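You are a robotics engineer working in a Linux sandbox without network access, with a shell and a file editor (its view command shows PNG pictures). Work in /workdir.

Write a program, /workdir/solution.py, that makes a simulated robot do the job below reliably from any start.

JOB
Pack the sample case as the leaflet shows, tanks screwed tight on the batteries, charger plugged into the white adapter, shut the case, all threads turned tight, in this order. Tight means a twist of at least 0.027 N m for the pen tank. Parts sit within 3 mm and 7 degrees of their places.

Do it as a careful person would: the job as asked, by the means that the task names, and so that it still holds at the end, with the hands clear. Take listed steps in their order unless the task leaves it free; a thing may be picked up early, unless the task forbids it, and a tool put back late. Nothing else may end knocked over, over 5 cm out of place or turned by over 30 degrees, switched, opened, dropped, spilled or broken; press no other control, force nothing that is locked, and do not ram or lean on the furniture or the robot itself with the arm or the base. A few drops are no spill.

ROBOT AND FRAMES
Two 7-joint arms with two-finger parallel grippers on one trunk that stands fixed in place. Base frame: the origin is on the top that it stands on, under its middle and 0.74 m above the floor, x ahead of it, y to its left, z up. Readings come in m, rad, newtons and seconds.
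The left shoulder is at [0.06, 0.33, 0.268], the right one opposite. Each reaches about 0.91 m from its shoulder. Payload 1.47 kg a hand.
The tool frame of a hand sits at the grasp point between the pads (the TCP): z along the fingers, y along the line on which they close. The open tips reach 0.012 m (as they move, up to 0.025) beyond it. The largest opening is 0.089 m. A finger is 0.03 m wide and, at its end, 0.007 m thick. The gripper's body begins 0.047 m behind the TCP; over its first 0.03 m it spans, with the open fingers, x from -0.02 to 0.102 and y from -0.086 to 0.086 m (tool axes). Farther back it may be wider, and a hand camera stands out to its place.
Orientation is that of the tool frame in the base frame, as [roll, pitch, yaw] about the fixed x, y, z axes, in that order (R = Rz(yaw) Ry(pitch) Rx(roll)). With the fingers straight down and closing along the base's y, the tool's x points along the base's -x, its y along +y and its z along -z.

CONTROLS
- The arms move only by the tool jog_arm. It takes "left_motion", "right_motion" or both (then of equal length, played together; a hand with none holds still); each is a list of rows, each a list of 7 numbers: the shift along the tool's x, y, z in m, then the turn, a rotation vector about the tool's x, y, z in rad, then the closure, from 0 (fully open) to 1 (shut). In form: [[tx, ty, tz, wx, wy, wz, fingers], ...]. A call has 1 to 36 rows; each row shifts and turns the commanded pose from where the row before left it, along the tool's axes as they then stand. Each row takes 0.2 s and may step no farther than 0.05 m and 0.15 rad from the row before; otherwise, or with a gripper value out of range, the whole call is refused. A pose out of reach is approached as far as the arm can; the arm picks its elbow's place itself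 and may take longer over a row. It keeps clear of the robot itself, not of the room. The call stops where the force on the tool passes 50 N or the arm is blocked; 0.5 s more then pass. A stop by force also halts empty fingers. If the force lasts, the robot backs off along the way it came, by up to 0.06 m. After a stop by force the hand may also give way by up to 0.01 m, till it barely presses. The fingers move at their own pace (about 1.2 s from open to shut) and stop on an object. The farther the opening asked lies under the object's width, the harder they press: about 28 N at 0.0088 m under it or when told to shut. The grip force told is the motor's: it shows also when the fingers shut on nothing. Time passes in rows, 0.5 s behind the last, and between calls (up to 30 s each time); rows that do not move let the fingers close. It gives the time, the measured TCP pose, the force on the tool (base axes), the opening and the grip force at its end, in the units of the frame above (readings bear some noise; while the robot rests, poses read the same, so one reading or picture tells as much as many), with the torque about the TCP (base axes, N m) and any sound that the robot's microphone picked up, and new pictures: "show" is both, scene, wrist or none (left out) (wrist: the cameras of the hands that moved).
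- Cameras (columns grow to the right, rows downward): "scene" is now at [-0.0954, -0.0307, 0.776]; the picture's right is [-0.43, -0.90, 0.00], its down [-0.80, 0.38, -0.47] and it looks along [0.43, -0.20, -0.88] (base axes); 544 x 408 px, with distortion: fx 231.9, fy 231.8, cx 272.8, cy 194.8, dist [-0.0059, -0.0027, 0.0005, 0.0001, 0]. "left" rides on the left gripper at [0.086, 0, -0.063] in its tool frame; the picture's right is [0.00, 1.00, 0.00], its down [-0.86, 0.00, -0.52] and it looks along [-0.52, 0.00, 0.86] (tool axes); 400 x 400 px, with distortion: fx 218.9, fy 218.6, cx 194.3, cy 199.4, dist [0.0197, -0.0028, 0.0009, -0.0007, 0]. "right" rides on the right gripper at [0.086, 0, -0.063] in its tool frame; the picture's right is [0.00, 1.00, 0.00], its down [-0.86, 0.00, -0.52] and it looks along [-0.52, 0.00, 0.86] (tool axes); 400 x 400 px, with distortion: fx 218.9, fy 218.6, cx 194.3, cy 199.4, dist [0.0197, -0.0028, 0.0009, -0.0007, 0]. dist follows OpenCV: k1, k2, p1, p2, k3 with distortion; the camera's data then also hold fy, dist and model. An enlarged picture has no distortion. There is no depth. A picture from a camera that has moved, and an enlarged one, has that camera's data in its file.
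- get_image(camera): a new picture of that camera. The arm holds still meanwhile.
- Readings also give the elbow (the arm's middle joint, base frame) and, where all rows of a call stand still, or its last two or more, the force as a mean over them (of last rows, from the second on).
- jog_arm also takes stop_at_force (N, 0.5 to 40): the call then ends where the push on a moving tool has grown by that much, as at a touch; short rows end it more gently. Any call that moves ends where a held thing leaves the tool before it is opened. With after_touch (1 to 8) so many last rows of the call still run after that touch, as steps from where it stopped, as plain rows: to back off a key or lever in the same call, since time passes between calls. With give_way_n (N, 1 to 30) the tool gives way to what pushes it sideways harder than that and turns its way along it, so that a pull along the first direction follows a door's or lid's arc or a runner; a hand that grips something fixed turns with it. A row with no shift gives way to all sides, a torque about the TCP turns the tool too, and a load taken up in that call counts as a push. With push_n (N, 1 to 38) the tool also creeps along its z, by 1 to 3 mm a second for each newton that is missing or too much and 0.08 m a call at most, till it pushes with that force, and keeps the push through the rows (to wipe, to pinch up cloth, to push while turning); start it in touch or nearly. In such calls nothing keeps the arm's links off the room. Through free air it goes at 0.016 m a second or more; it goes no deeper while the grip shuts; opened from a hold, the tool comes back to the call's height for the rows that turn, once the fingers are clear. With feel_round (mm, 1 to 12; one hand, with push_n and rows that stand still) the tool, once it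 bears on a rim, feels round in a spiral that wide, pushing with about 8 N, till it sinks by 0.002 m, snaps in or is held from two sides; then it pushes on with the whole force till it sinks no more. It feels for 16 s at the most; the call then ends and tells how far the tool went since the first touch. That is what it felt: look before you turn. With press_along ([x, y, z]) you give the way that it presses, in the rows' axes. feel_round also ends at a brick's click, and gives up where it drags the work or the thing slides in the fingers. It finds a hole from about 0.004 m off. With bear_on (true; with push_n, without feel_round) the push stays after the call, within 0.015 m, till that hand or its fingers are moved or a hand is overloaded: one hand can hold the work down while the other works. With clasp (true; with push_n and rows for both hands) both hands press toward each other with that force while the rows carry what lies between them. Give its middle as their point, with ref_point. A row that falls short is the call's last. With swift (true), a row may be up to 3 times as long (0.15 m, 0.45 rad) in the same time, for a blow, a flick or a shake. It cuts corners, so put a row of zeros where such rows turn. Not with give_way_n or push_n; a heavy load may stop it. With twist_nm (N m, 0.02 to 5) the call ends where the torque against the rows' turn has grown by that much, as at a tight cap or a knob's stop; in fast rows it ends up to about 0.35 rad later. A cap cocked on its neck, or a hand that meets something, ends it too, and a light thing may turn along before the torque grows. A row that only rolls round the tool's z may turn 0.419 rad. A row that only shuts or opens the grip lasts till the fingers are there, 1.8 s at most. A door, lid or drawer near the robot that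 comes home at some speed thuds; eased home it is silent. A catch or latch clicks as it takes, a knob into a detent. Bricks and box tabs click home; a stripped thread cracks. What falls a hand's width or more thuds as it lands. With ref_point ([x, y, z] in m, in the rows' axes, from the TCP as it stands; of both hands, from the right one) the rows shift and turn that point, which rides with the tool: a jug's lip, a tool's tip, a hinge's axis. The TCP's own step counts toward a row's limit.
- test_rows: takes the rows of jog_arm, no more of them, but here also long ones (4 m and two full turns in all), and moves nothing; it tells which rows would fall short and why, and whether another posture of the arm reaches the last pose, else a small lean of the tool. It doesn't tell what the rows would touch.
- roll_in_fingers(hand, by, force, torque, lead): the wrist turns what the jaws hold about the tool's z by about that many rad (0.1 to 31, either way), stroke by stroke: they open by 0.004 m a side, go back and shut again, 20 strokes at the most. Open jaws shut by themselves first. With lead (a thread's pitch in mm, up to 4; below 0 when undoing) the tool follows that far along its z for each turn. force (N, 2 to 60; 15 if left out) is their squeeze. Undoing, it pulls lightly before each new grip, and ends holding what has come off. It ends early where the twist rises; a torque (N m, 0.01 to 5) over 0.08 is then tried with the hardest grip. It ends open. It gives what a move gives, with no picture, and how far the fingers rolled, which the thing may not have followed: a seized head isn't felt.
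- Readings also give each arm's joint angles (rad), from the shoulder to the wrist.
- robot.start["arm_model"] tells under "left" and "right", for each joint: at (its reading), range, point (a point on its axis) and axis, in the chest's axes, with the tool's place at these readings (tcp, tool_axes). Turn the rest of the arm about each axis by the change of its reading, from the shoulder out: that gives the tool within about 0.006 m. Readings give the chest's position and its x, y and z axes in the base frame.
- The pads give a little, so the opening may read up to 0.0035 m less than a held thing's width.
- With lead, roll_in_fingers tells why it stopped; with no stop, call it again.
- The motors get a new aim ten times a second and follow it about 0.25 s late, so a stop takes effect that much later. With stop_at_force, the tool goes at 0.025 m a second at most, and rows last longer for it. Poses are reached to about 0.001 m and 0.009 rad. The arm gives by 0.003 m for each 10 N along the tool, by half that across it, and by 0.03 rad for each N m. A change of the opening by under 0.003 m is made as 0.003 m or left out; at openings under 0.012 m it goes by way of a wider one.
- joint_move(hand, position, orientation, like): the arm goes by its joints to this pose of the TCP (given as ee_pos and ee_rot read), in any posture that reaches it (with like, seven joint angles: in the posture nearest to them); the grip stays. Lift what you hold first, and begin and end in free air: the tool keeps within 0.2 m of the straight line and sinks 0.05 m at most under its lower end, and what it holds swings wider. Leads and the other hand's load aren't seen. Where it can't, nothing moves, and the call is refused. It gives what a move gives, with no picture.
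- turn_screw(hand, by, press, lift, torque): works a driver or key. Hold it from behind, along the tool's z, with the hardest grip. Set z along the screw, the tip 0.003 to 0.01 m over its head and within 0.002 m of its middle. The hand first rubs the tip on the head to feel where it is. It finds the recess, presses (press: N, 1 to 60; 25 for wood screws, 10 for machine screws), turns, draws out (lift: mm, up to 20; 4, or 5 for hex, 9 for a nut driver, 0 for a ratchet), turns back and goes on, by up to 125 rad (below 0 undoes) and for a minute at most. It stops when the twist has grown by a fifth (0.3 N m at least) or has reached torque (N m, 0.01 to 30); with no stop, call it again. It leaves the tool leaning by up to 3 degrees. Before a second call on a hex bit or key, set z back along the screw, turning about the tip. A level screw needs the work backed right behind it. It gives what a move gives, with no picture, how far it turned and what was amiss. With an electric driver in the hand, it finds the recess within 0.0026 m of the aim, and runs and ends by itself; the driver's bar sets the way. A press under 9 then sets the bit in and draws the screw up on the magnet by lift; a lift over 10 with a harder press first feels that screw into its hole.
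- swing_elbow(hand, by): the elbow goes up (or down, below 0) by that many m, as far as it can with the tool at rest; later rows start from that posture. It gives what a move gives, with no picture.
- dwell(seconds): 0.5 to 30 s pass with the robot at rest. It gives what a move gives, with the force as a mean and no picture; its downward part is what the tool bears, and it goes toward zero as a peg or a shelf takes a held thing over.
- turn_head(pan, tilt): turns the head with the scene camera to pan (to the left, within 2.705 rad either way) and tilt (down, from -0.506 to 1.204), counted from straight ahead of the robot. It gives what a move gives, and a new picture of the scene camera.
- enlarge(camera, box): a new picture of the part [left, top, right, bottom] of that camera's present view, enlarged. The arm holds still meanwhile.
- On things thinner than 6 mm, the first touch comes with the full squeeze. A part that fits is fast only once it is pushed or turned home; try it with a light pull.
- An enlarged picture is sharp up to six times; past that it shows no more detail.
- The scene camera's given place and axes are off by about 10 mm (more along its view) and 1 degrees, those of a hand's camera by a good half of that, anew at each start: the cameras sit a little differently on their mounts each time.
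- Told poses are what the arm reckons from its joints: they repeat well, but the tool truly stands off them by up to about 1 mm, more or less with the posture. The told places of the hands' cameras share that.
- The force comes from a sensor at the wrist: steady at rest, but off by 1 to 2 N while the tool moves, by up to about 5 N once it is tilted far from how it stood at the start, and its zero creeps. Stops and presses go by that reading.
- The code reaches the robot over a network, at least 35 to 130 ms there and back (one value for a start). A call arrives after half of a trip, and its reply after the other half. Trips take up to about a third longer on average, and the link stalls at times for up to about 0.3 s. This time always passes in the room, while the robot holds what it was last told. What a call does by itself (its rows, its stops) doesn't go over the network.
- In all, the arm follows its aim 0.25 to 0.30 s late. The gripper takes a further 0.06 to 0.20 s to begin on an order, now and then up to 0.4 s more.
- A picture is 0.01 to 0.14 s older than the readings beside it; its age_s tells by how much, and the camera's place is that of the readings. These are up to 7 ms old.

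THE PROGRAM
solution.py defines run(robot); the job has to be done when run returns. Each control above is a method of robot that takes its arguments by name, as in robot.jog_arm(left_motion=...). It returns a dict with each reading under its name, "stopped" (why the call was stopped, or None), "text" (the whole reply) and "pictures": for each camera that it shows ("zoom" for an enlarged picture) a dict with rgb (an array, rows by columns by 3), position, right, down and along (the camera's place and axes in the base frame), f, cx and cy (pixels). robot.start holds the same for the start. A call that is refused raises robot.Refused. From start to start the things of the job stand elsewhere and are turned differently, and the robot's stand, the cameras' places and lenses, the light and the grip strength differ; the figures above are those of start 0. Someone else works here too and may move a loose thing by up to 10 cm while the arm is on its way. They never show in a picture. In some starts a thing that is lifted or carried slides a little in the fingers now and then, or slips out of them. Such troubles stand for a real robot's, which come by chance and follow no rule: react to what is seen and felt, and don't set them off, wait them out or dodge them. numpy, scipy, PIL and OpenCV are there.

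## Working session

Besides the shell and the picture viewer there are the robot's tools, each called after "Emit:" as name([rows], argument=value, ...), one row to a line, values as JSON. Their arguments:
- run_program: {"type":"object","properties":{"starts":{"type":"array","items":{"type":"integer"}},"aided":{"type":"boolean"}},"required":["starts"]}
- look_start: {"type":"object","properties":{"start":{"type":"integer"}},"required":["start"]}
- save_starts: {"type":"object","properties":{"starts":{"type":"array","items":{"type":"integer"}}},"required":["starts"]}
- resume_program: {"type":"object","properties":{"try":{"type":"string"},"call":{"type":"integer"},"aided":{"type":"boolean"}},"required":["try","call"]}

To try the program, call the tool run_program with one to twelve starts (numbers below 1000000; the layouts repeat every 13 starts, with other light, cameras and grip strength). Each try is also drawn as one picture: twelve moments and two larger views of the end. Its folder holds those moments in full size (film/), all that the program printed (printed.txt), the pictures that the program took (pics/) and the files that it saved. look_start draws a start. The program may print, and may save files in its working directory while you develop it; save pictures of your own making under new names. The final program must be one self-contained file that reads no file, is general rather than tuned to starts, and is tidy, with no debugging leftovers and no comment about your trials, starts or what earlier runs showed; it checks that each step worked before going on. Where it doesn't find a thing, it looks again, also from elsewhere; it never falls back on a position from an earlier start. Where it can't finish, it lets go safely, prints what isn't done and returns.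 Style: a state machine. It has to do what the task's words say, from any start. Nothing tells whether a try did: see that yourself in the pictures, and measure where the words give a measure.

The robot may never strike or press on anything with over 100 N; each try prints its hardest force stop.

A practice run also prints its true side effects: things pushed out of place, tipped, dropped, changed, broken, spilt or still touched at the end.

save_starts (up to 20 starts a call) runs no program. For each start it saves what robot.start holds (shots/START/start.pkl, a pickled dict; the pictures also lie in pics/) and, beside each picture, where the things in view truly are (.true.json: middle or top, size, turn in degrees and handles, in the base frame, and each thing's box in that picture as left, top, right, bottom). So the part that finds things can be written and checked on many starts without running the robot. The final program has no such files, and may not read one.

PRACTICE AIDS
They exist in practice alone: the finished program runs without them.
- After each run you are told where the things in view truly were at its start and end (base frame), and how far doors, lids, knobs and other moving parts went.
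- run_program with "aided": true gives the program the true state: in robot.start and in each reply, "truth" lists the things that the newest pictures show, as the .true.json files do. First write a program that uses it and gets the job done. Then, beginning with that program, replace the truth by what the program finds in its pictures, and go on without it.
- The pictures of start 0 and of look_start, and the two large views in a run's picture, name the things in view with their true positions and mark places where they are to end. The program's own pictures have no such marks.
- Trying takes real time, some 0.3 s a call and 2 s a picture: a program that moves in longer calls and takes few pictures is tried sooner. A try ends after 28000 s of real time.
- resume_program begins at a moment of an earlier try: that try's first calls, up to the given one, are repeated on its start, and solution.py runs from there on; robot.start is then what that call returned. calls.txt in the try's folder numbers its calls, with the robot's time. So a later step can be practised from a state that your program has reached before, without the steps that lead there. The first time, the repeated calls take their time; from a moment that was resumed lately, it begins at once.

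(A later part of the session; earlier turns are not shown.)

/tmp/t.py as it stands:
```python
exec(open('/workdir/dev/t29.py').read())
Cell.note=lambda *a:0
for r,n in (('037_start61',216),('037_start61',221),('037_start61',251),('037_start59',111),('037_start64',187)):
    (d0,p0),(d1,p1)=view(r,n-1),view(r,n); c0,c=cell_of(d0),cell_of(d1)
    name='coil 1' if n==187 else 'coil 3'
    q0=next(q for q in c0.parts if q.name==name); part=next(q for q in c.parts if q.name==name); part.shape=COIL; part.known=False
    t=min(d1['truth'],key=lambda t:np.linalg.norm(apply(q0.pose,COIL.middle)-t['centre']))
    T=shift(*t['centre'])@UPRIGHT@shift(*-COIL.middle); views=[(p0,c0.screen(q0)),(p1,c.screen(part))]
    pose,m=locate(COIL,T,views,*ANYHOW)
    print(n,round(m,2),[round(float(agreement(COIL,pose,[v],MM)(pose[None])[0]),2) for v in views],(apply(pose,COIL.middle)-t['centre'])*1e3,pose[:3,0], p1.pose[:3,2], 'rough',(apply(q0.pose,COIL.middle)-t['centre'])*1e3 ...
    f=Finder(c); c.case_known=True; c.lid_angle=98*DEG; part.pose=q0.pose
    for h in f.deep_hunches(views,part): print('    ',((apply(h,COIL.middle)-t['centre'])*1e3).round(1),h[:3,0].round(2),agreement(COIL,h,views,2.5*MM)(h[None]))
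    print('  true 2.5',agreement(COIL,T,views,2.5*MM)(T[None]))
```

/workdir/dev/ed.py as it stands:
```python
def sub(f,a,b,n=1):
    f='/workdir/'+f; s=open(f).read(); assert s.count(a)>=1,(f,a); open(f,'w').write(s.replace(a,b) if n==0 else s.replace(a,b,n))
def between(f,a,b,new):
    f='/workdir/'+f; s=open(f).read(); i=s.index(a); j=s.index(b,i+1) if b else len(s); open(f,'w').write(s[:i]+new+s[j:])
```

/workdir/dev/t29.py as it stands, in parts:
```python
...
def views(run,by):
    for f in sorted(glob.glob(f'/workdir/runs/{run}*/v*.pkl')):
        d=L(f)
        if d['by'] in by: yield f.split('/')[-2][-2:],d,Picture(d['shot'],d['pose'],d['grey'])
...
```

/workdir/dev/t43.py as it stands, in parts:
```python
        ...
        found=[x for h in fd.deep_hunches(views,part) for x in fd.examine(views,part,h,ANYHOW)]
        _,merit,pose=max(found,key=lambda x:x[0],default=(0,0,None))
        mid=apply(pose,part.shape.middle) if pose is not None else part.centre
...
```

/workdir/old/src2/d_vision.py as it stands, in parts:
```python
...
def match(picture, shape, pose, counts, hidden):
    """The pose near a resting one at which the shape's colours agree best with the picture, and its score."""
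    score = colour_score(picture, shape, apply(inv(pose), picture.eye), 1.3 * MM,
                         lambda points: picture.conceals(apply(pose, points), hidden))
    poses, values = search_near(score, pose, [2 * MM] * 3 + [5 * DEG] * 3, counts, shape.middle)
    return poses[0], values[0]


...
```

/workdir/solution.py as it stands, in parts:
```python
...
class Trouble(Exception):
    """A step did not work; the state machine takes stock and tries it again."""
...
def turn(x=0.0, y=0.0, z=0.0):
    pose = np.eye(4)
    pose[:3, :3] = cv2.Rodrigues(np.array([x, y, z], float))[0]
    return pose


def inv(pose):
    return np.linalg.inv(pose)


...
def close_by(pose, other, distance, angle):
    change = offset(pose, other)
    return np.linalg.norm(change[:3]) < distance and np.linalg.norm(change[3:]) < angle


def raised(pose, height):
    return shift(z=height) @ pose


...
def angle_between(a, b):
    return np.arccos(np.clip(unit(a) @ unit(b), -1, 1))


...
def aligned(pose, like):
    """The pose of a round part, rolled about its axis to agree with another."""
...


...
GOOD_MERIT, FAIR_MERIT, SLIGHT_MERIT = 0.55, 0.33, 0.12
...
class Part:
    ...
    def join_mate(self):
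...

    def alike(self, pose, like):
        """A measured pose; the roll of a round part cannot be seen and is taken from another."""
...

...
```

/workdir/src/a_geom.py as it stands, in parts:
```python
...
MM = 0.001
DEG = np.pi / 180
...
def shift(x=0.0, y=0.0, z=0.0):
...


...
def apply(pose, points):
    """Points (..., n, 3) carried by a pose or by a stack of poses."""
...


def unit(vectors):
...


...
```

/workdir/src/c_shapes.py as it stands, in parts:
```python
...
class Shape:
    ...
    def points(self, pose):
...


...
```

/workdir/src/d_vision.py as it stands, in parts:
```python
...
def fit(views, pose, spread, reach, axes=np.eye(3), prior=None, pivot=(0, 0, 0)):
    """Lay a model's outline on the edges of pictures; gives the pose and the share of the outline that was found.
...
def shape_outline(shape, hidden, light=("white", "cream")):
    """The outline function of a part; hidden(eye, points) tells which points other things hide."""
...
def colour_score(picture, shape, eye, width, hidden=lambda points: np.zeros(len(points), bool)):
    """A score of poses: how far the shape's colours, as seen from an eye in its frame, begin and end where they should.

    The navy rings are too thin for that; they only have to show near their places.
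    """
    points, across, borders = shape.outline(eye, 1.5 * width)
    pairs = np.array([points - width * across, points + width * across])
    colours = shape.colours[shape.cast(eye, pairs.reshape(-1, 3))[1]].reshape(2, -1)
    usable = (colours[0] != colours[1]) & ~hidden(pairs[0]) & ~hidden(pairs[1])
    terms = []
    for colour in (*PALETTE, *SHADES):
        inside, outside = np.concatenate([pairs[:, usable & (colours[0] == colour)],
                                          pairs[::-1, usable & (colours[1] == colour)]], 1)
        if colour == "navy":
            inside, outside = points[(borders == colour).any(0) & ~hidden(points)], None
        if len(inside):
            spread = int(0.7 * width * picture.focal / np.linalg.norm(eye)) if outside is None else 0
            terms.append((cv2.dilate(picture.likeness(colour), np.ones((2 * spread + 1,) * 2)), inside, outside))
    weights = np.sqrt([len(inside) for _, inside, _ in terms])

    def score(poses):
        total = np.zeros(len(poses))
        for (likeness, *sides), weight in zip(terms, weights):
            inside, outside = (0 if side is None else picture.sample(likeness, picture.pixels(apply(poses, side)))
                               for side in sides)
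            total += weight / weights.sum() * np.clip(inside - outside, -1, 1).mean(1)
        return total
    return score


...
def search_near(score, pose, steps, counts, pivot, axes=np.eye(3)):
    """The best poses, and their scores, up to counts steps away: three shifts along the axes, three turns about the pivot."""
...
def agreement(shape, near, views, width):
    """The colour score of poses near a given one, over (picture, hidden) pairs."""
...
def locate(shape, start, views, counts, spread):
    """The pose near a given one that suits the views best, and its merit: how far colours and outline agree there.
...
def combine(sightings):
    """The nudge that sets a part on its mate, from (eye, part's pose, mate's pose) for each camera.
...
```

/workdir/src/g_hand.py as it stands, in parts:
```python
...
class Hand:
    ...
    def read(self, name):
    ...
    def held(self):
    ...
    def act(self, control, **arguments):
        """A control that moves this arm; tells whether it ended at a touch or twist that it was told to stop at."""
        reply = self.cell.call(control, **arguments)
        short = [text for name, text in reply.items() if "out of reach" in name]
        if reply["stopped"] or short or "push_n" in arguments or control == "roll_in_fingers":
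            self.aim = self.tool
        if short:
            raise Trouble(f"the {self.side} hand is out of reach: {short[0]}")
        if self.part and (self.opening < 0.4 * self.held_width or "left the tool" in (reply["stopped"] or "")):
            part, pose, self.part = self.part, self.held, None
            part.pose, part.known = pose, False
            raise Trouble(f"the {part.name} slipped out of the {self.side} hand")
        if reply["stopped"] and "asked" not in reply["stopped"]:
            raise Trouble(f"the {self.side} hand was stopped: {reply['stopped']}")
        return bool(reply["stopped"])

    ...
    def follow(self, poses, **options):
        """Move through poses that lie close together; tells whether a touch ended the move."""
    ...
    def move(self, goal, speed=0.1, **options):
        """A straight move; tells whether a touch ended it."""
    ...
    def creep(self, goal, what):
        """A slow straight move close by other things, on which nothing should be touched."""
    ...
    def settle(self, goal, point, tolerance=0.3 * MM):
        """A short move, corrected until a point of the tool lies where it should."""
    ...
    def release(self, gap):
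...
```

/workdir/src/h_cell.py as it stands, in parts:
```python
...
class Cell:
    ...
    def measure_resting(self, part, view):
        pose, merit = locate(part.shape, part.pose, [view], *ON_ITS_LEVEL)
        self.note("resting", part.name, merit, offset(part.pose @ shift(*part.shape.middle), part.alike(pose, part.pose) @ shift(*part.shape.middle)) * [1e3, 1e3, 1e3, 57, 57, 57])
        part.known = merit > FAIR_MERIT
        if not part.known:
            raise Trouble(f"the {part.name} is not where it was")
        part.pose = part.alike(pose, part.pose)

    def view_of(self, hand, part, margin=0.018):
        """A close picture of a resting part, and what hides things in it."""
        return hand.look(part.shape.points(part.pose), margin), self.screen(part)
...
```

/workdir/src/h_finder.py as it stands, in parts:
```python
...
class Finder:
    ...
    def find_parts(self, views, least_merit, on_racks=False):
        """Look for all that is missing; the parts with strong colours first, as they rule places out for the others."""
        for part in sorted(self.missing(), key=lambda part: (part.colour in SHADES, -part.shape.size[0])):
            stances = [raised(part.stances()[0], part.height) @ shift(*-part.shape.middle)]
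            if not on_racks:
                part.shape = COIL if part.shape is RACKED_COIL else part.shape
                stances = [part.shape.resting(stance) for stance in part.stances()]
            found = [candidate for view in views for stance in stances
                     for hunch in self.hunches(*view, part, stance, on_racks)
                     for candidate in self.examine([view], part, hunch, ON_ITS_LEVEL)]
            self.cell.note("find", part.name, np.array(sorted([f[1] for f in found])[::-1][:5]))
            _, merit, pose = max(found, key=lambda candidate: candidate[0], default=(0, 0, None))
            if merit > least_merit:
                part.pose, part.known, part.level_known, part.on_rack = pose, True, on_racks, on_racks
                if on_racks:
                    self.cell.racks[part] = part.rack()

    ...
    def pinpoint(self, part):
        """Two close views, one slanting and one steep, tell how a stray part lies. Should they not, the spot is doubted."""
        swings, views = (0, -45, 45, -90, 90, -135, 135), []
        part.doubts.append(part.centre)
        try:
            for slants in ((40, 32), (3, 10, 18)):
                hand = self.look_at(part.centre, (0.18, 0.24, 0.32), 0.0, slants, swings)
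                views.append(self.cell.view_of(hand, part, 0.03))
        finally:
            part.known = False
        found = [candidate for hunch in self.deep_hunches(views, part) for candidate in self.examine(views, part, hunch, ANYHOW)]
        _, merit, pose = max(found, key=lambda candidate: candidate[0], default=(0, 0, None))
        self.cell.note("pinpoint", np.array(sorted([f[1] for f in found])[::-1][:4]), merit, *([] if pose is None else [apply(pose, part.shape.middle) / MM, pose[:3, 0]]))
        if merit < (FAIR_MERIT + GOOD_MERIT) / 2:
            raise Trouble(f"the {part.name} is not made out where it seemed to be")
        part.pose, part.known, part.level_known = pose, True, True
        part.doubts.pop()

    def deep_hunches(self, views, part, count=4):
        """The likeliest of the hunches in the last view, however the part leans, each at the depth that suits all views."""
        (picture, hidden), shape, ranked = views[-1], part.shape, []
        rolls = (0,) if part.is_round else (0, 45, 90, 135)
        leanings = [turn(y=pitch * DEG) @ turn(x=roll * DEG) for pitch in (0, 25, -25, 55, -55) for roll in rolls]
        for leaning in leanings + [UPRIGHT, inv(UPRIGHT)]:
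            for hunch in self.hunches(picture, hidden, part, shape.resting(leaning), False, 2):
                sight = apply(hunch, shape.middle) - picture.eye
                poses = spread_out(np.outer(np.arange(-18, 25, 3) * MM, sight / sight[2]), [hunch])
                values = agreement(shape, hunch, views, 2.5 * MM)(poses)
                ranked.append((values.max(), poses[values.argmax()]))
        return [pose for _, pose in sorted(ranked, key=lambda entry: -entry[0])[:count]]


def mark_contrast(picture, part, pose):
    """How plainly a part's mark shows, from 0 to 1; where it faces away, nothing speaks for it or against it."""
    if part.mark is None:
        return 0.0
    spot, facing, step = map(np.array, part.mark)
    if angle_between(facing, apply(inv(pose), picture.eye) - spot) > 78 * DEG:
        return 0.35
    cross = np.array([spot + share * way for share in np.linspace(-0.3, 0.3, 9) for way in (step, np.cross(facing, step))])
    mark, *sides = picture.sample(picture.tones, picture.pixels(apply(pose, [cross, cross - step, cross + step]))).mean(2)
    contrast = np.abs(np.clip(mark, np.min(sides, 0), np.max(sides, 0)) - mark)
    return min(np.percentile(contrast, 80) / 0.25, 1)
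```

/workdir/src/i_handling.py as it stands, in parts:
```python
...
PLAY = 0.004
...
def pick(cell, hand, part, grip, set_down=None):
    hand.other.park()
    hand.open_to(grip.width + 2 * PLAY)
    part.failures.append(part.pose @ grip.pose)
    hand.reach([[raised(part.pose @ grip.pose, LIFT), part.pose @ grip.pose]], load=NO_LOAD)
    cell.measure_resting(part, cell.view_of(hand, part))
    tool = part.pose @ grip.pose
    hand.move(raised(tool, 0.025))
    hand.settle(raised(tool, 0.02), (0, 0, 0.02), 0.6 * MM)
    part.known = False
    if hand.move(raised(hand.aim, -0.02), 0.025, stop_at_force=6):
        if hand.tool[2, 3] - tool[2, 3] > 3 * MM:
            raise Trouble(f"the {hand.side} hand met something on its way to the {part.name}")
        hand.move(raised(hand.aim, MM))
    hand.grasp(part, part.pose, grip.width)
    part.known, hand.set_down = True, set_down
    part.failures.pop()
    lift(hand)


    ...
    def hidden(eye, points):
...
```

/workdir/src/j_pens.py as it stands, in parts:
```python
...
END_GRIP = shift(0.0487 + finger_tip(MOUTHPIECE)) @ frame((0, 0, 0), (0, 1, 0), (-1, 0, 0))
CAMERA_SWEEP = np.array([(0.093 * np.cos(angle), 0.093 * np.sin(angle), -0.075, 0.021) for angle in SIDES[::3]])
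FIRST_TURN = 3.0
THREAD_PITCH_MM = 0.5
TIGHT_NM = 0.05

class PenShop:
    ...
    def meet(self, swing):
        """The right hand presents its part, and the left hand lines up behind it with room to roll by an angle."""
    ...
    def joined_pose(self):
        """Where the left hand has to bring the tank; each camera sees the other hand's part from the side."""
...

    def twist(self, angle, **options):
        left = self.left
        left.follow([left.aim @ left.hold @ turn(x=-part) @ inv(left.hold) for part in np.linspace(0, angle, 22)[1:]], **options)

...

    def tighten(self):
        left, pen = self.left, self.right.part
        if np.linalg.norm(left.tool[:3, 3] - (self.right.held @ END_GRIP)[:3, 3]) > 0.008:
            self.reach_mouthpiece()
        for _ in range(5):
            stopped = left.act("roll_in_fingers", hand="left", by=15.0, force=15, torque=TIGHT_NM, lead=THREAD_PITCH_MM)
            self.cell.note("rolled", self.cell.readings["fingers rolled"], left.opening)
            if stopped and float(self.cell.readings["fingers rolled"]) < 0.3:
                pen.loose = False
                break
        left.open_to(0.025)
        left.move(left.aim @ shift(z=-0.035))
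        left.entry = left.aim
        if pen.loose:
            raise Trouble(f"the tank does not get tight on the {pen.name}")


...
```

```bash
cd /workdir && python3 - <<'E'
exec(open('dev/ed.py').read())
sub('src/d_vision.py',"""    The navy rings are too thin for that; they only have to show near their places.
""","""    The navy rings are too thin for that; they only have to show near their places, and only from the side.
""")
sub('src/d_vision.py',"""            inside, outside = points[(borders == colour).any(0) & ~hidden(points)], None
""","""            inside, outside = points[(borders == colour).any(0) & ~hidden(points) & (abs(unit(eye)[0]) < 0.95)], None
""")
sub('src/h_finder.py',"""        return [pose for _, pose in sorted(ranked, key=lambda entry: -entry[0])[:count]]
""","""        return [part.pose] + [pose for _, pose in sorted(ranked, key=lambda entry: -entry[0])[:count]]
""")
E
python3 /tmp/t.py | grep -v "^   "; (N=coil python3 dev/t43.py 036,037 52 59 61 63 64 > /tmp/a.txt &  python3 dev/t43.py 037 64 58 > /tmp/b.txt; wait); cat /tmp/a.txt /tmp/b.txt
```

```text
216 0.41 [0.86, 0.57] [ 0.2601 -0.2638 -1.3401] [-0.0171  0.0185  0.9997] [-0.0524 -0.0052 -0.9986] rough [ 3.8149 -1.7076  3.575 ]
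  true 2.5 [0.8912]
221 0.42 [0.85, 0.47] [ 0.0611  1.277  -1.091 ] [-0.0074 -0.1625  0.9867] [-0.0474 -0.0026 -0.9989] rough [ 4.125  -2.3799  3.575 ]
  true 2.5 [0.8877]
251 0.38 [0.45, 0.89] [-0.2764 -0.1557 -0.6474] [0.0374 0.1034 0.9939] [-0.0514 -0.0025 -0.9987] rough [ 3.9866 -1.9558  3.575 ]
  true 2.5 [0.8974]
111 0.8 [0.88, 1.0] [ 0.1981  0.265  -0.1927] [-0.0054  0.0015  1.    ] [-0.0371 -0.038  -0.9986] rough [ 2.0486 -0.5408  3.575 ]
  true 2.5 [0.9488]
187 0.76 [0.93, 1.0] [-0.1828  0.0803 -0.7371] [-0.0227 -0.0036  0.9997] [-0.0488 -0.0024 -0.9988] rough [-0.8505 -2.7225 -5.425 ]
  true 2.5 [0.9314]
036_start52 109 coil 3 merit 0.64 [0.9, 0.74] spare coil [-0.2 -0.2  0.4] tilt 93 vs 88 8s
036_start52 113 coil 3 merit 0.63 [0.9, 0.74] spare coil [-0.4 -0.3  0.5] tilt 93 vs 87 7s
037_start59 111 coil 3 merit 0.78 [0.89, 0.99] spare coil [ 0.2  0.3 -0.2] tilt 0 vs 0 7s
037_start61 190 coil 1 merit 0.54 [0.58, 0.82] spare coil [-0.3 -0.7 -0.6] tilt 93 vs 88 7s
037_start61 205 coil 2 merit 0.66 [0.92, 0.83] spare coil [-1.  -0.8 -0.6] tilt 93 vs 83 7s
037_start61 216 coil 3 merit 0.43 [0.92, 0.58] spare coil [ 0.6 -0.3 -1.2] tilt 0 vs 3 6s
037_start61 221 coil 3 merit 0.43 [0.85, 0.49] spare coil [ 0.   1.3 -1.2] tilt 0 vs 10 6s
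037_start61 231 coil 3 merit 0.10 [0.15, 0.36] vanilla sample [-34.8  31.4  -2. ] tilt 90 vs 7 5s
037_start61 241 coil 3 merit 0.26 [0.43, 0.71] tobacco sample [-6.7 -9.9 35.8] tilt 90 vs 19 5s
037_start61 251 coil 3 merit 0.39 [0.52, 0.86] spare coil [-0.2 -0.2 -0.6] tilt 0 vs 5 6s
037_start61 261 coil 3 merit 0.10 [0.3, 0.19] menthol sample [-56.7  19.3  -2.6] tilt 90 vs 85 6s
037_start63 101 coil 1 merit 0.72 [0.6, 0.88] spare coil [-0.4 -0.   0.1] tilt 93 vs 87 7s
037_start63 124 coil 3 merit 0.68 [0.95, 0.88] spare coil [-0.4  0.4  0.4] tilt 93 vs 84 7s
037_start64 187 coil 1 merit 0.77 [0.93, 0.99] spare coil [-0.2  0.1 -0.7] tilt 0 vs 1 5s
037_start64 201 coil 3 merit 0.56 [0.6, 0.79] spare coil [0.3 0.1 0.5] tilt 93 vs 86 7s
037_start58 29 tank 2 merit 0.70 [0.8, 0.89] pen tank [0.1 0.3 0.1] tilt 90 vs 90 11s
037_start58 54 white adapter merit 0.94 [0.95, 1.0] white mains ad [ 0.1 -0.6  0.1] tilt 90 vs 89 14s
037_start58 87 brown bottle merit 0.79 [0.83, 0.83] tobacco sample [ 0.1 -0.1  0.1] tilt 90 vs 90 18s
037_start58 98 tin merit 0.70 [0.89, 0.89] seal tin [-1.4  0.3 -1.4] tilt 0 vs 13 6s
037_start58 103 tin merit 0.88 [0.92, 0.98] seal tin [-1.1  0.2 -1.5] tilt 180 vs 6 6s
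037_start64 15 tank 1 merit 0.74 [0.74, 0.86] pen tank [-0.6  0.3  0.1] tilt 90 vs 90 9s
037_start64 54 white adapter merit 0.92 [0.91, 0.99] white mains ad [-0.3  0.5  0.3] tilt 91 vs 89 12s
037_start64 62 charger merit 0.30 [0.31, 0.68] car adapter [-42.5 -24.1  10.9] tilt 90 vs 74 11s
037_start64 67 charger merit 0.28 [0.15, 0.83] seal tin [ 43.8 -98.7  18.8] tilt 0 vs 13 9s
037_start64 72 charger merit 0.39 [0.84, 0.43] white pen batt [-15.4  17.5  15.3] tilt 90 vs 53 7s
037_start64 77 charger merit 0.41 [0.62, 0.62] car adapter [16.7 -8.1  9.8] tilt 90 vs 5 7s
037_start64 87 charger merit 0.64 [0.69, 0.93] plug-in charge [-0.3 -0.2 -0.7] tilt 79 vs 79 11s
037_start64 108 yellow bottle merit 0.11 [0.1, 0.27] plug-in charge [111.8   7.1  -7.2] tilt 79 vs 89 14s
037_start64 118 yellow bottle merit 0.12 [0.16, 0.26] plug-in charge [60.3 26.6 -5.3] tilt 79 vs 90 9s
037_start64 128 yellow bottle merit 0.10 [0.11, 0.24] spare coil [-65.9  -7.3  -8.9] tilt 0 vs 88 9s
037_start64 138 yellow bottle merit 0.13 [0.11, 0.35] white pen batt [ 12.4 -42.1  26. ] tilt 90 vs 2 10s
037_start64 172 tin merit 0.74 [0.89, 0.94] seal tin [-1.   0.2 -1.1] tilt 0 vs 12 6s
037_start64 176 tin merit 0.82 [0.9, 0.97] seal tin [-0.4 -0.4  0.2] tilt 0 vs 6 6s
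037_start64 187 coil 1 merit 0.77 [0.93, 0.99] spare coil [-0.2  0.1 -0.7] tilt 0 vs 1 5s
037_start64 201 coil 3 merit 0.56 [0.6, 0.79] spare coil [0.3 0.1 0.5] tilt 93 vs 86 6s
```

```bash
cd /workdir && grep -A32 "DROP white adapter" runs/037_start64/log.txt | cut -c1-170; grep -B8 -A22 "did not get hold of the tin" runs/037_start58/log.txt | cut -c1-170; grep -B8 -A24 "the tin slipped" runs/037_start64/log.txt | cut -c1-170;  grep -B12 -A3 "coil 2 slipped" runs/037_start61/log.txt | cut -c1-170
```

```text
DROP white adapter  left [0.17 0.01 0.07] in case [-0.1   0.26  0.04]
  TROUBLE the white adapter slipped out of the left hand [call 330]
RECOVER white adapter [call 330, t 558, real 1003]
SEARCH white adapter [call 330, t 558, real 1003]
    v52 find white adapter [0.83 0.79 0.69 0.59 0.39]
PINPOINT white adapter [call 338, t 566, real 1017]
    v54 pinpoint [0.92 0.85 0.58 0.58] 0.92 [178.68  -1.53  18.32] [ 0.48 -0.88 -0.02]
PICK white adapter [call 347, t 579, real 1044]
    v54 pick white adapter right 0 3.4
    v55 resting white adapter 0.95 [ 0.07  0.57  0.    0.7  -0.14  0.08]
STAND_UP white adapter [call 360, t 609, real 1080]
    v56    still 0.66 [-0.66  0.09  1.29 -0.05 -1.    0.04]
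    v56    slid 0.98 [-1.7   0.05  1.39 -0.1   2.3   0.08]
    v56 held white adapter 0.98 0.88 [ 0.46  0.05  1.95 -0.15  2.31  0.37]
        true white mains  [ 0.15  0.38 -0.07] tilt 179 vs 0.54
PICK charger [call 368, t 622, real 1101]
    v56 pick charger left 0 3.05
    v57 resting charger 0.68 [ 6.9   0.79  0.   -0.26 -0.31 -0.05]
  TROUBLE the left hand did not get hold of the charger [call 380]
RECOVER charger [call 380, t 640, real 1127]
SEARCH charger [call 382, t 644, real 1132]
    v58 find charger [0.41 0.28 0.27 0.27 0.27]
    v59 find charger [0.34 0.29 0.26 0.26 0.25]
    v60 find charger [0.28 0.27 0.26 0.25 0.24]
    v60 find charger [0.41 0.34 0.29 0.28 0.28]
PINPOINT charger [call 405, t 672, real 1194]
    v62 pinpoint [0.3  0.27 0.24 0.21] 0.3 [ 262.48 -186.06   37.87] [ 0.96 -0.01  0.27]
  TROUBLE the charger is not made out where it seemed to be [call 413]
RECOVER charger [call 413, t 695, real 1226]
SEARCH charger [call 413, t 695, real 1226]
    v63 find charger [0.4  0.34 0.3  0.27 0.24]
    v64 find charger [0.32 0.31 0.3  0.27 0.24]
    v65 find charger [0.4  0.35 0.28 0.28 0.27]
    v93    still 0.95 [ 0.46  0.   -0.52 -0.    0.09  0.  ]
    v93 held brown bottle 0.95 0.84 [-0.   -0.06 -0.71 -0.03  0.1  -0.08]
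        true tobacco samp [ 0.61 -0.12  0.34] tilt 90 vs 89.93
    v93 seat brown bottle [ 0.21 -0.15 -0.33] [0.4 0.2 0.4] fd 0.0
    v94 seated brown bottle 0.9 0.89 [-0.05 -0.46  0.  ] [-0.    0.11  0.11]
PICK tin [call 615, t 974, real 1650]
    v94 pick tin left 0 2.09
    v95 resting tin 0.73 [-13.12 -21.9   -0.    -0.69  -0.48   0.01]
  TROUBLE the left hand did not get hold of the tin [call 628]
RECOVER tin [call 628, t 994, real 1674]
SEARCH tin [call 630, t 997, real 1678]
    v96 find tin [0.67 0.66 0.27 0.26]
PINPOINT tin [call 638, t 1005, real 1690]
    v98 pinpoint [0.78 0.72 0.7  0.69] 0.7 [268.57  48.27  12.59] [ 0.22 -0.03  0.98]
PICK tin [call 645, t 1013, real 1705]
    v98 pick tin left 0 2.47
    v99 resting tin 0.84 [-1.2  -0.42  0.   -2.72  0.01  0.6 ]
PLACE tin [call 653, t 1027, real 1721]
DROP tin joined left [ 0.2  -0.14  0.07] in case [-0.02  0.13  0.04]
  TROUBLE the tin slipped out of the left hand [call 658]
RECOVER tin [call 658, t 1036, real 1735]
SEARCH tin [call 658, t 1036, real 1735]
    v100 find tin [0.44 0.41 0.36 0.35 0.27]
    v101 find tin [0.77 0.77 0.75 0.73 0.34]
PINPOINT tin [call 675, t 1056, real 1767]
    v103 pinpoint [0.88 0.86 0.85 0.85] 0.88 [155.87 -72.77   8.48] [-0.11 -0.03 -0.99]
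PICK tin [call 686, t 1074, real 1788]
    v103 pick tin None None inf
    v103 detour right 0.03 [ 0.16 -0.07  0.02] [ 0.  0. -1.]
    v104 resting tin 0.62 [ 1.35 -0.55  0.    0.12 -2.15  0.06]
PUT_DOWN tin [call 698, t 1115, real 1852]
    v167 held brown bottle 0.96 0.87 [ 0.02 -0.02 -0.4  -0.02 -0.07 -0.05]
        true tobacco samp [ 0.01 -0.7   0.3 ] tilt 90 vs 89.99
    v167 seat brown bottle [0.34 0.23 0.19] [-0.4  0.9  0. ] fd 0.0
    v168 seated brown bottle 0.92 0.95 [0.29 0.05 0.02] [ 0.    0.08 -0.  ]
PICK tin [call 1182, t 1738, real 2828]
    v168 pick tin left 0 1.66
    v169 resting tin 0.97 [-1.08  2.05  0.    0.05 -1.17 -0.01]
    [1195] stop jog_arm: stopped in row 5 (left hand): the held thing left the tool; the commanded pose is now the measured one
  TROUBLE the tin slipped out of the left hand [call 1195]
RECOVER tin [call 1195, t 1759, real 2853]
SEARCH tin [call 1197, t 1760, real 2855]
    v170 find tin [0.72 0.71 0.46 0.43 0.26]
PINPOINT tin [call 1204, t 1767, real 2868]
    v172 pinpoint [0.83 0.81 0.74 0.73] 0.73 [280.01 132.25  12.88] [0.22 0.01 0.98]
PICK tin [call 1212, t 1776, real 2884]
    v172 pick tin right 0 2.06
    v173 resting tin 0.0 [ 0.72  0.01 -0.    3.13 -0.29 -0.7 ]
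  TROUBLE the tin is not where it was [call 1221]
RECOVER tin [call 1221, t 1794, real 2909]
SEARCH tin [call 1221, t 1794, real 2909]
    v174 find tin [0.74 0.73 0.58 0.54]
PINPOINT tin [call 1233, t 1808, real 2927]
    v176 pinpoint [0.84 0.82 0.8  0.78] 0.82 [233.55 114.6   14.23] [ 0.1  -0.02  0.99]
PICK tin [call 1242, t 1818, real 2942]
    v176 pick tin right 0 1.97
    v177 resting tin 0.97 [ 0.15  0.3  -0.   -0.98 -0.91  0.09]
PLACE tin [call 1254, t 1842, real 2972]
    v178 case 1.0 [ 0.51  0.02  1.02 -0.05 -0.04  0.03]
    v179    still 0.94 [ 1.87 -0.   -1.66 -0.01 -0.51  0.  ]
    v179 held tin 0.94 0.95 [-0.05  0.04 -2.49 -0.02 -0.52 -0.01]
        true seal tin [-1.04 -1.02 -0.21] tilt 5 vs 0.35
    v180    still 0.84 [ 1.95 -0.04 -1.67 -0.01 -0.42  0.  ]
    v180 held tin 0.84 0.86 [ 0.02 -0.   -2.55 -0.   -0.43  0.02]
    v197 held coil 1 0.82 0.84 [ 0.36  0.   -0.41 -0.05  1.23  0.03]
        true spare coil [ 0.05  0.19 -1.16] tilt 1 vs 0.08
    v198    still 0.78 [ 0.15  0.01 -0.34 -0.01  1.18  0.02]
    v198 held coil 1 0.78 0.79 [ 0.    0.02 -0.46 -0.03  1.19  0.01]
        true spare coil [-0.21  0.73  0.23] tilt 1 vs 0.19
    v198 seat coil 1 [-0.    0.14  0.01] [ 1.3 -1.2  0.3] fd 0.0
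    v199 seated coil 1 0.82 0.81 [ 0.13 -0.35  0.02] [ 0.03 -0.04  1.18]
PICK coil 2 [call 1212, t 1999, real 3307]
    v199 pick coil 2 right 0 2.72
    v200 resting coil 2 0.78 [-3.06  1.14 -0.    0.09  0.03  0.  ]
PLACE coil 2 [call 1224, t 2018, real 3338]
    [1225] stop joint_move: stopped (right hand): the held thing left the tool; the commanded pose is now the measured one
  TROUBLE the coil 2 slipped out of the right hand [call 1225]
RECOVER coil 2 [call 1225, t 2020, real 3341]
SEARCH coil 2 [call 1225, t 2020, real 3341]
    v201 find coil 2 [0.21 0.14 0.13 0.07 0.05]
```

```bash
cd /workdir && grep -h "resting " runs/03[247]_start*/log.txt | python3 -c "
import sys,re,numpy as np
R=[]
for l in sys.stdin:
    m=re.match(r'\s+v\d+ resting (.*?) ([-0-9. ]+) \[(.*)\]',l)
    if m: v=np.array(m[3].split(),float); R.append((np.linalg.norm(v[:2]),m[1],m[2],v[5]))
R.sort(reverse=True); print(len(R),[ (round(r[0],1),)+r[1:] for r in R[:22]])"
python3 - <<'E'
exec(open('dev/ed.py').read())
import shutil; shutil.copy('src/d_vision.py','/tmp/d_vision_before.py')
between('src/d_vision.py',"def locate(","def combine(",'''def locate(shape, start, views, counts, spread):
    """The pose near a given one that suits the views best, and its merit: how far colours and outline agree there.

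    One picture tells depth badly, so with only one the part keeps its height. Two never agree to a hair, so each is
    judged at a pose fitted to it alone.
    """
    pose, steps = start, [2 * MM] * 3 + [5 * DEG] * 3
    for counts in (counts, np.minimum(counts, (1, 1, 1, 1, 1, 2))):
        pose = search_near(agreement(shape, pose, views, 1.3 * MM), pose, steps, counts, shape.middle)[0][0]
    outlines = [(picture, shape_outline(shape, hidden)) for picture, hidden in views]
    pose, share = fit(outlines, pose, spread, 2 * MM, pivot=shape.middle)
    fits = [(pose, share)]
    if len(views) == 1:
        middle = apply(pose, shape.middle)
        sight = middle - views[0][0].eye
        pose = shift(*sight / sight[2] * (apply(start, shape.middle) - middle)[2]) @ pose
    else:
        fits = [fit([outline], pose, [0.3 * MM] * 3 + [0.01] * 3, 1.5 * MM, pivot=shape.middle) for outline in outlines]
    return pose, np.mean([agreement(shape, near, [view], MM)(near[None])[0] * np.sqrt(share)
                          for view, (near, share) in zip(views, fits)])


''')
E
(N=coil python3 dev/t43.py 037 61 > /tmp/a.txt; python3 dev/t43.py 037 63 >> /tmp/a.txt) &  python3 dev/t43.py 037 64 > /tmp/b.txt; wait; cat /tmp/a.txt /tmp/b.txt
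```

```text
450 [(np.float64(25.5), 'tin', '0.73', np.float64(0.01)), (np.float64(18.0), 'coil', '1 0.22 0.27', np.float64(-21.65)), (np.float64(8.9), 'tin', '0.98', np.float64(-0.0)), (np.float64(6.9), 'charger', '0.68', np.float64(-0.05)), (np.float64(5.9), 'white battery', '0.88 0.6', np.float64(0.01)), (np.float64(5.8), 'coil', '1 0.54 0.42', np.float64(20.2)), (np.float64(5.3), 'white battery', '0.88 0.58', np.float64(0.02)), (np.float64(4.7), 'coil', '1 0.86 0.41', np.float64(-17.8)), (np.float64(4.6), 'charger', '0.93 0.64', np.float64(-0.33)), (np.float64(4.1), 'white adapter', '0.94 0.82', np.float64(-0.1)), (np.float64(4.0), 'white adapter', '0.97 0.76', np.float64(0.2)), (np.float64(4.0), 'tin', '0.86', np.float64(0.0)), (np.float64(3.9), 'coil', '2 0.38', np.float64(-2.07)), (np.float64(3.9), 'brown bottle', '0.88', np.float64(-0.2)), (np.float64(3.8), 'purple battery', '0.79 0.95', np.float64(-3.53)), (np.float64(3.8), 'green bottle', '0.91', np.float64(0.43)), (np.float64(3.8), 'white battery', '0.67', np.float64(-0.11)), (np.float64(3.6), 'white adapter', '0.96 0.85', np.float64(-0.5)), (np.float64(3.6), 'coil', '1 0.81', np.float64(0.0)), (np.float64(3.6), 'white adapter', '0.94 0.82', np.float64(0.26)), (np.float64(3.5), 'coil', '3 0.8', np.float64(0.0)), (np.float64(3.5), 'brown bottle', '0.87 0.92', np.float64(-0.27))]
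037_start61 190 coil 1 merit 0.60 [0.58, 0.82] spare coil [-0.3 -0.7 -0.6] tilt 93 vs 88 7s
037_start61 205 coil 2 merit 0.68 [0.92, 0.83] spare coil [-1.  -0.8 -0.6] tilt 93 vs 83 7s
037_start61 216 coil 3 merit 0.63 [0.92, 0.58] spare coil [ 0.6 -0.3 -1.2] tilt 0 vs 3 6s
037_start61 221 coil 3 merit 0.54 [0.87, 0.44] spare coil [ 0.2 -0.  -1.3] tilt 0 vs 1 6s
037_start61 231 coil 3 merit 0.11 [0.15, 0.36] vanilla sample [-34.8  31.4  -2. ] tilt 90 vs 7 5s
037_start61 241 coil 3 merit 0.25 [0.43, 0.71] tobacco sample [-6.7 -9.9 35.8] tilt 90 vs 19 5s
037_start61 251 coil 3 merit 0.55 [0.52, 0.86] spare coil [-0.2 -0.2 -0.6] tilt 0 vs 5 6s
037_start61 261 coil 3 merit 0.12 [0.3, 0.19] menthol sample [-56.7  19.3  -2.6] tilt 90 vs 85 6s
037_start63 25 white battery merit 0.83 [0.86, 0.88] white pen batt [-0.9 31.  -5.6] tilt 100 vs 80 18s
037_start63 59 charger merit 0.96 [0.97, 1.0] plug-in charge [ -0.3  -0.1 -14.7] tilt 0 vs 1 20s
037_start63 80 green bottle merit 0.90 [0.9, 0.92] menthol sample [ 0.1 -0.3  0.6] tilt 101 vs 79 20s
037_start63 101 coil 1 merit 0.73 [0.6, 0.88] spare coil [-0.4 -0.   0.1] tilt 93 vs 87 7s
037_start63 124 coil 3 merit 0.70 [0.95, 0.88] spare coil [-0.4  0.4  0.4] tilt 93 vs 84 7s
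037_start64 15 tank 1 merit 0.74 [0.74, 0.86] pen tank [-0.6  0.3  0.1] tilt 90 vs 90 9s
037_start64 54 white adapter merit 0.93 [0.91, 0.99] white mains ad [-0.3  0.5  0.3] tilt 91 vs 89 13s
037_start64 62 charger merit 0.32 [0.31, 0.68] car adapter [-42.5 -24.1  10.9] tilt 90 vs 74 11s
037_start64 67 charger merit 0.33 [0.15, 0.83] seal tin [ 43.8 -98.7  18.8] tilt 0 vs 13 9s
037_start64 72 charger merit 0.39 [0.8, 0.37] white pen batt [16.8 23.5 19.6] tilt 90 vs 4 7s
037_start64 77 charger merit 0.39 [0.62, 0.62] car adapter [16.7 -8.1  9.8] tilt 90 vs 5 7s
037_start64 87 charger merit 0.73 [0.68, 0.94] plug-in charge [-0.4 -0.2 -0.8] tilt 79 vs 80 12s
037_start64 108 yellow bottle merit 0.12 [0.1, 0.27] plug-in charge [111.8   7.1  -7.2] tilt 79 vs 89 14s
037_start64 118 yellow bottle merit 0.12 [0.16, 0.26] plug-in charge [60.3 26.6 -5.3] tilt 79 vs 90 10s
037_start64 128 yellow bottle merit 0.10 [0.11, 0.24] spare coil [-65.9  -7.3  -8.9] tilt 0 vs 88 11s
037_start64 138 yellow bottle merit 0.22 [0.11, 0.35] white pen batt [ 12.4 -42.1  26. ] tilt 90 vs 2 11s
037_start64 172 tin merit 0.78 [0.89, 0.94] seal tin [-1.   0.2 -1.1] tilt 0 vs 12 6s
037_start64 176 tin merit 0.83 [0.9, 0.97] seal tin [-0.4 -0.4  0.2] tilt 0 vs 6 6s
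037_start64 187 coil 1 merit 0.82 [0.93, 0.99] spare coil [-0.2  0.1 -0.7] tilt 0 vs 1 5s
037_start64 201 coil 3 merit 0.59 [0.6, 0.79] spare coil [0.3 0.1 0.5] tilt 93 vs 86 7s
```

```bash
cd /workdir && rm -rf old/src_037 && mkdir -p old/src_037 && python3 - <<'E'
exec(open('dev/ed.py').read())
import shutil; shutil.copy('runs/037_start58/solution.py','old/src_037/solution.py')
# ranking
sub('src/h_finder.py',"""            _, merit, pose = max(found, key=lambda candidate: candidate[0], default=(0, 0, None))
            if merit > least_merit:""","""            merit, pose = likeliest(part, found)
            if merit > least_merit:""")
sub('src/h_finder.py',"""        _, merit, pose = max(found, key=lambda candidate: candidate[0], default=(0, 0, None))
        self.cell.note("pinpoint\"""","""        merit, pose = likeliest(part, found)
        self.cell.note("pinpoint\"""")
sub('src/h_finder.py',"""        part.pose, part.known, part.level_known = pose, True, True
        part.doubts.pop()""","""        part.pose, part.known, part.level_known, part.on_rack = pose, True, True, False
        part.doubts.pop()""")
sub('src/h_finder.py',"""def mark_contrast(picture, part, pose):""",'''def likeliest(part, candidates):
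    """The merit and pose of the best candidate among those that lie much as the highest ranking one does."""
    if not candidates:
        return 0.0, None
    leader = max(candidates, key=lambda candidate: candidate[0])[2]
    return max(((merit, pose) for _, merit, pose in candidates if angle_between(pose[:3, 0], leader[:3, 0]) < 40 * DEG
                and np.linalg.norm(apply(pose - leader, part.shape.middle)) < 0.01), key=lambda candidate: candidate[0])


def mark_contrast(picture, part, pose):''')
sub('dev/t43.py',"_,merit,pose=max(found,key=lambda x:x[0],default=(0,0,None))","merit,pose=likeliest(part,found)")
# displaced parts
sub('src/h_cell.py',"""        part.known = merit > FAIR_MERIT
        if not part.known:
            raise Trouble(f"the {part.name} is not where it was")
        part.pose = part.alike(pose, part.pose)
""","""        part.known = merit > FAIR_MERIT
        if part.known:
            part.level_known = np.linalg.norm(apply(pose, part.shape.middle) - part.centre) < 6.5 * MM
            part.pose = part.alike(pose, part.pose)
        if not (part.known and part.level_known):
            raise Trouble(f"the {part.name} is not where it was")
""")
sub('src/i_handling.py',"""    part.known = False
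    if hand.move(raised(hand.aim, -0.02)""","""    part.level_known = False
    if hand.move(raised(hand.aim, -0.02)""")
sub('src/i_handling.py',"part.known, hand.set_down = True, set_down","part.level_known, hand.set_down = True, set_down")
# thread
between('src/j_pens.py',"    def twist(self, angle","    def tighten(",'''    def twist(self, angle):
        left = self.left
        left.follow([left.aim @ left.hold @ turn(x=-part) @ inv(left.hold) for part in np.linspace(0, angle, 22)[1:]])

    def strain(self, axis, unloaded, force, steps):
        """Move the tank along the axis until the resting hand is pulled with about this force; gives the pull."""
        for step in range(steps + 1):
            pull = (self.right.read("wrist_force") - unloaded) @ axis
            self.cell.note("strain", force, pull, (self.left.held[:3, 3] - self.right.held[:3, 3]) @ axis / MM)
            if step == steps or abs(force - pull) < 0.8:
                return pull
            self.left.move(shift(*GIVE_PER_NEWTON * (force - pull) * axis) @ self.left.aim, 0.01)

    def start_thread(self):
        """Set the tank on the battery and turn it until it holds there by itself."""
        left, right = self.left, self.right
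        self.meet(FIRST_TURN)
        joined = aligned(right.held, left.held)
        for _ in range(3):
            left.creep(joined @ shift(0.022) @ inv(left.hold), "the battery")
            joined = self.joined_pose()
            if close_by(left.held, joined @ shift(0.022), 2 * MM, 2.5 * DEG):
                break
        axis, unloaded = joined[:3, 0], right.read("wrist_force")
        for aside in np.array([(0, 0), (1, 0), (-1, 0), (0, 1), (0, -1)]) * 1.3 * MM:
            left.settle(joined @ shift(0.006, *aside) @ inv(left.hold), left.hold[:3, 3])
            touched = left.move(shift(*-0.009 * axis) @ left.aim, 0.006, stop_at_force=2.5)
            self.cell.note("touch", touched, apply(inv(joined), left.held[:3, 3]) / MM, left.read("wrist_force"))
            if touched and (left.held[:3, 3] - joined[:3, 3]) @ axis < 2.8 * MM:
                break
        else:
            raise Trouble("the tank's stud does not go into the battery")
        self.strain(axis, unloaded, -4.0, 3)
        self.twist(FIRST_TURN)
        self.cell.note("turned", apply(inv(joined), left.held[:3, 3]) / MM, left.read("wrist_force"), left.read("ft_torque"))
        holds = self.strain(axis, unloaded, 2.4, 4) > 1.4
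        self.strain(axis, unloaded, 0.0, 1)
        if not holds:
            self.twist(-FIRST_TURN)
            raise Trouble("the tank's thread did not take")
        pose = left.held
        left.release(PLAY)
        right.part.join_mate()
        right.part.loose = True
        left.move(aligned(pose, left.tool @ inv(END_GRIP)) @ END_GRIP, 0.02)

''')
sub('src/j_pens.py',"FIRST_TURN = 3.0\n","FIRST_TURN = 3.0\nGIVE_PER_NEWTON = 0.7 * MM\n")
sub('src/g_hand.py',""" or "push_n" in arguments or""",""" or""")
E
grep -n "wrist_force\|push_n" dev/sim.py; N=tin python3 dev/t43.py 036,037 55 58 59 64
```

```text
66:        h.cell.readings['right_wrist_force']=np.array(h.cell.readings['right_wrist_force'])+2*h.held[:3,0]
037_start58 98 tin merit 0.87 [0.87, 0.93] seal tin [-0.2  0.1  0.6] tilt 0 vs 1 7s
037_start58 103 tin merit 0.90 [0.92, 0.97] seal tin [-1.   0.4 -1.4] tilt 180 vs 5 8s
037_start59 92 tin merit 0.79 [0.81, 0.88] seal tin [-0.1  0.4 -0.2] tilt 88 vs 87 8s
037_start64 172 tin merit 0.83 [0.89, 0.95] seal tin [-0.1  0.2  0.3] tilt 0 vs 4 7s
037_start64 176 tin merit 0.83 [0.9, 0.97] seal tin [-0.4 -0.4  0.2] tilt 0 vs 6 8s
```

```bash
cd /workdir && sed -n 50,80p dev/sim.py | cut -c1-220
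```

```text
def _fl(f):
    f.look_at(apply(f.cell.lid(75*DEG),(.12,0,0)),(.28,),heading(f.cell.case[:3,0]),(25,35)); f.cell.lid_angle=W['lid']
Finder.find_case,Finder.find_parts,Finder.note_bare,Finder.find_lid=_fc,_fp,_nb,_fl
_g=Hand.grasp
def _grasp(h,p,T,w): W['width']=w-.3*MM; _g(h,p,T,w)
Hand.grasp=_grasp
_r=Hand.release
def _rel(h,g): W['true'][h.part]=h.held; _r(h,g)
Hand.release=_rel
_mv=Hand.move
def _move(h,goal,speed=.1,**o):
    by=sys._getframe(1).f_code.co_name; f=o.get('stop_at_force'); back={'put_down':8,'place':1,'shut_lid':6}.get(by) if f else None
    if by=='plug_in' and f and f>10: h.cell.sounds.append('snap'); back=14
    if by=='shut_lid' and f: h.cell.sounds.append('click')
    if by=='start_thread':
        if f: _mv(h,shift(*.004*h.held[:3,0])@goal); return True
        h.cell.readings['right_wrist_force']=np.array(h.cell.readings['right_wrist_force'])+2*h.held[:3,0]
    if back: _mv(h,raised(goal,back*MM)); return True
    return _mv(h,goal,speed,**o)
Hand.move=_move
def _wrap(name):
    f=getattr(Packer,name)
    def g(self):
        W['state']=name; t=time.time()
        if name=='open_lid': W['lid']=92*DEG; W['log'].append('OPEN')
        if V: print(name.upper(),self.part and self.part.name)
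        try: return f(self)
        except Trouble as e: W['log'].append(f'{name}!{e}'); raise
        except Exception: traceback.print_exc(); raise
        finally:
            if name=='pick':
```

```bash
cd /workdir && python3 - <<'E'
exec(open('dev/ed.py').read())
sub('dev/sim.py',"        h.cell.readings['right_wrist_force']=np.array(h.cell.readings['right_wrist_force'])+2*h.held[:3,0]\n","")
sub('dev/sim.py',"Hand.move=_move\n","Hand.move=_move\nPenShop.strain=lambda s,a,u,f,n: f\n")
E
cat > dev/final.py <<'E'
# clean build: src without the note(...) lines -> solution.py
import glob,re,py_compile
text=''.join(open(f).read() for f in sorted(glob.glob('/workdir/src/*.py')))
lines=[l for l in text.split('\n') if not re.match(r'\s*(self\.cell|self|cell)\.note\(',l)]
text='\n'.join(lines).rstrip()+'\n'
assert '.note(' not in text
open('/workdir/solution.py','w').write(text); py_compile.compile('/workdir/solution.py',doraise=True)
print(len(lines),'lines; too long:',[(i+1,len(l)) for i,l in enumerate(lines) if len(l)>120])
E
python3 dev/final.py; python3 -m pyflakes solution.py 2>&1 | head; python3 -m pycodestyle --max-line-length=120 solution.py 2>&1 | head -5; python3 - <<'E'
import re,ast,collections
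t=open('/workdir/solution.py').read(); T=ast.parse(t)
names=collections.Counter(re.findall(r'[A-Za-z_]\w*',t))
defs=set()
for n in ast.walk(T):
    if isinstance(n,(ast.FunctionDef,ast.ClassDef)): defs.add(n.name)
    if isinstance(n,ast.Name) and isinstance(n.ctx,ast.Store): defs.add(n.id)
    if isinstance(n,ast.Attribute) and isinstance(n.ctx,ast.Store): defs.add(n.attr)
    if isinstance(n,ast.arg): defs.add(n.arg)
print([d for d in defs if names[d]==1])
for f in ast.walk(T):
    if isinstance(f,ast.FunctionDef):
        st={n.id for n in ast.walk(f) if isinstance(n,ast.Name) and isinstance(n.ctx,ast.Store)}|{a.arg for a in f.args.args}
        ld={n.id for n in ast.walk(f) if isinstance(n,ast.Name) and isinstance(n.ctx,ast.Load)}
        if st-ld-{'_','self'}: print(f.name,st-ld-{'_','self'})
E
```

```text
2358 lines; too long: [(146, 125), (459, 123), (490, 123), (507, 123), (674, 123), (720, 126), (821, 122), (844, 122), (852, 124), (889, 121), (906, 129), (948, 121), (1070, 121), (1090, 124), (1287, 122), (1358, 123), (1366, 121), (1372, 122), (1478, 121), (1518, 121), (1519, 121), (1566, 122), (1613, 124), (1622, 129), (1630, 124), (1659, 123), (1660, 122), (1728, 123), (1732, 122), (1735, 126), (1828, 132), (1841, 121), (1996, 122)]
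python3.13: No module named pyflakes
python3.13: No module named pycodestyle
['inspect', 'survey', 'set_up', 'on_level', '__add__', 'recover', 'plan', 'stand_up']
check_seat {'score'}
```

```bash
cd /workdir && awk 'length>120 && !/\.note\(/ {print FILENAME":"FNR": "$0}' src/*.py
```

```text
src/b_arm.py:19:         (shift(-0.06, -0.01, 0.4), (0.085, 0.04, 0.4)), (shift(-0.05, -0.64, 0.107) @ turn(y=-28 * DEG), (0.06, 0.24, 0.15)),
src/c_shapes.py:116:               (9.1, 7.05, "blue"), (41.1, 7.05, "metal"), (45.6, 7.05, "metal"), (47.15, 5.45, "black"), (47.2, 5.4, None),
src/c_shapes.py:147:     return [((0, sign * y, z), size) for y, z, size in side for sign in (1, -1)] + [((0, 0, -0.065), (0.022, 0.12, 0.019))]
src/d_vision.py:4: PALETTE = {"red": (-0.5, 0.88, -0.09), "yellow": (0, 0.12, 0.72), "green": (-0.4, -0.79, 0.3), "brown": (-0.6, 0.29, 0.22),
src/d_vision.py:171:     """A score of poses: how far the picture gets brighter, darker or at least different across an outline as it should."""
src/d_vision.py:217:     """The best poses, and their scores, up to counts steps away: three shifts along the axes, three turns about the pivot."""
src/e_models.py:28:         points, tangents = along((np.array([start, end]) * MM + (0, opening / 2, finger_tip(opening))) * (1, sign, 1), MM)
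src/e_models.py:51:     """Points on the edges that the foam shows, the way from each onto the foam, and 1 where that is the brighter side."""
src/e_models.py:59:     border, way = along(np.array([(-85.4, -122.4, 0), (84.5, -122.4, 0), (84.5, 121.6, 0), (-85.4, 121.6, 0)]) * MM, 4 * MM)
src/f_parts.py:21:     """A pose of the tool in a part's frame, the width between the pads there, and how much worse than the best it is."""
src/f_parts.py:38:         found.append(Grip(base @ pose @ shift(z=-finger_tip(width * MM)), width * MM, 0.6 * rank + (flipped if flip < 0 else 0)))
src/f_parts.py:80:         spots = [(x * MM, y, z) for x in self.cradles for y in np.linspace(-beside, beside, 5) for z in (-0.011, -0.005)]
src/g_hand.py:52:         return Planner(self.arm, self.read("joint angles"), opening or self.opening, self.load if load is None else load,
src/g_hand.py:72:         return self.act("jog_arm", **{f"{self.side}_motion": [[*map(float, row), self.closure] for row in rows]}, **options)
src/h_cell.py:38:         return {part: self.holder(part).held if self.holder(part) else self.case @ part.seat if part.packed else part.pose
src/h_cell.py:111:         """The pose of a held part and the share of its outline found; it may have slid or turned by up to counts steps."""
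src/h_cell.py:120:                 slid, slid_share = fit(views, start, np.maximum(spread, steps * counts / 4), 1.5 * MM, axes, held, pivot)
src/h_cell.py:127:         """Find how a part lies in the camera's own hand, across the line of sight; edges from pad to pad show a slide."""
src/h_finder.py:65:         """Give each bottle and pen the pocket that bears its colour; the last of a kind gets the pocket that is left."""
src/h_finder.py:107:         """The table is bare where a picture shows it smooth and in its usual tint, which is yellower than the boards."""
src/h_finder.py:108:         sharp, soft = (picture.sample(cv2.GaussianBlur(picture.tones, (0, 0), blur), picture.pixels(self.table)[None])[0]
src/h_finder.py:156:         """Vacant points at a height over the rough level of the ground that the picture shows, and not behind the lid."""
src/h_finder.py:203:         """Two close views, one slanting and one steep, tell how a stray part lies. Should they not, the spot is doubted."""
src/h_finder.py:212:         found = [candidate for hunch in self.deep_hunches(views, part) for candidate in self.examine(views, part, hunch, ANYHOW)]
src/h_finder.py:221:         """The likeliest of the hunches in the last view, however the part leans, each at the depth that suits all views."""
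src/h_finder.py:250:     cross = np.array([spot + share * way for share in np.linspace(-0.3, 0.3, 9) for way in (step, np.cross(facing, step))])
src/h_finder.py:251:     mark, *sides = picture.sample(picture.tones, picture.pixels(apply(pose, [cross, cross - step, cross + step]))).mean(2)
src/i_handling.py:64:     """The hand, grip and resting place by which a part gets nearer to where one of the takers has a fitting grip on it."""
src/i_handling.py:68:         return min((2 * taking_effort(hand, part, grip, rest) for grip, stance in part.spare_grips(rest) for hand in hands
src/i_handling.py:71:     options = [(grip.drawback + taking_effort(hand, part, grip, part.pose) - 3 * part.uprightness(stance), hand, grip, stance)
src/i_handling.py:165:     pose, share = fit([(picture, shape_outline(part.shape, hidden))], seat, [2 * MM, 2 * MM, 0.05 * MM, 0.002, 0.002, 0.04], 2 * MM,
src/j_pens.py:4: MEETINGS = [shift(x, y, 0.1) @ turn(z=90 * DEG) @ turn(y=-35 * DEG) for x, y in ((0.34, 0.0), (0.37, 0.0), (0.38, -0.1))]
src/j_pens.py:164:     """Find how the held charger stands to the socket. Its own camera cannot tell its tilt, so the other one looks too."""
```

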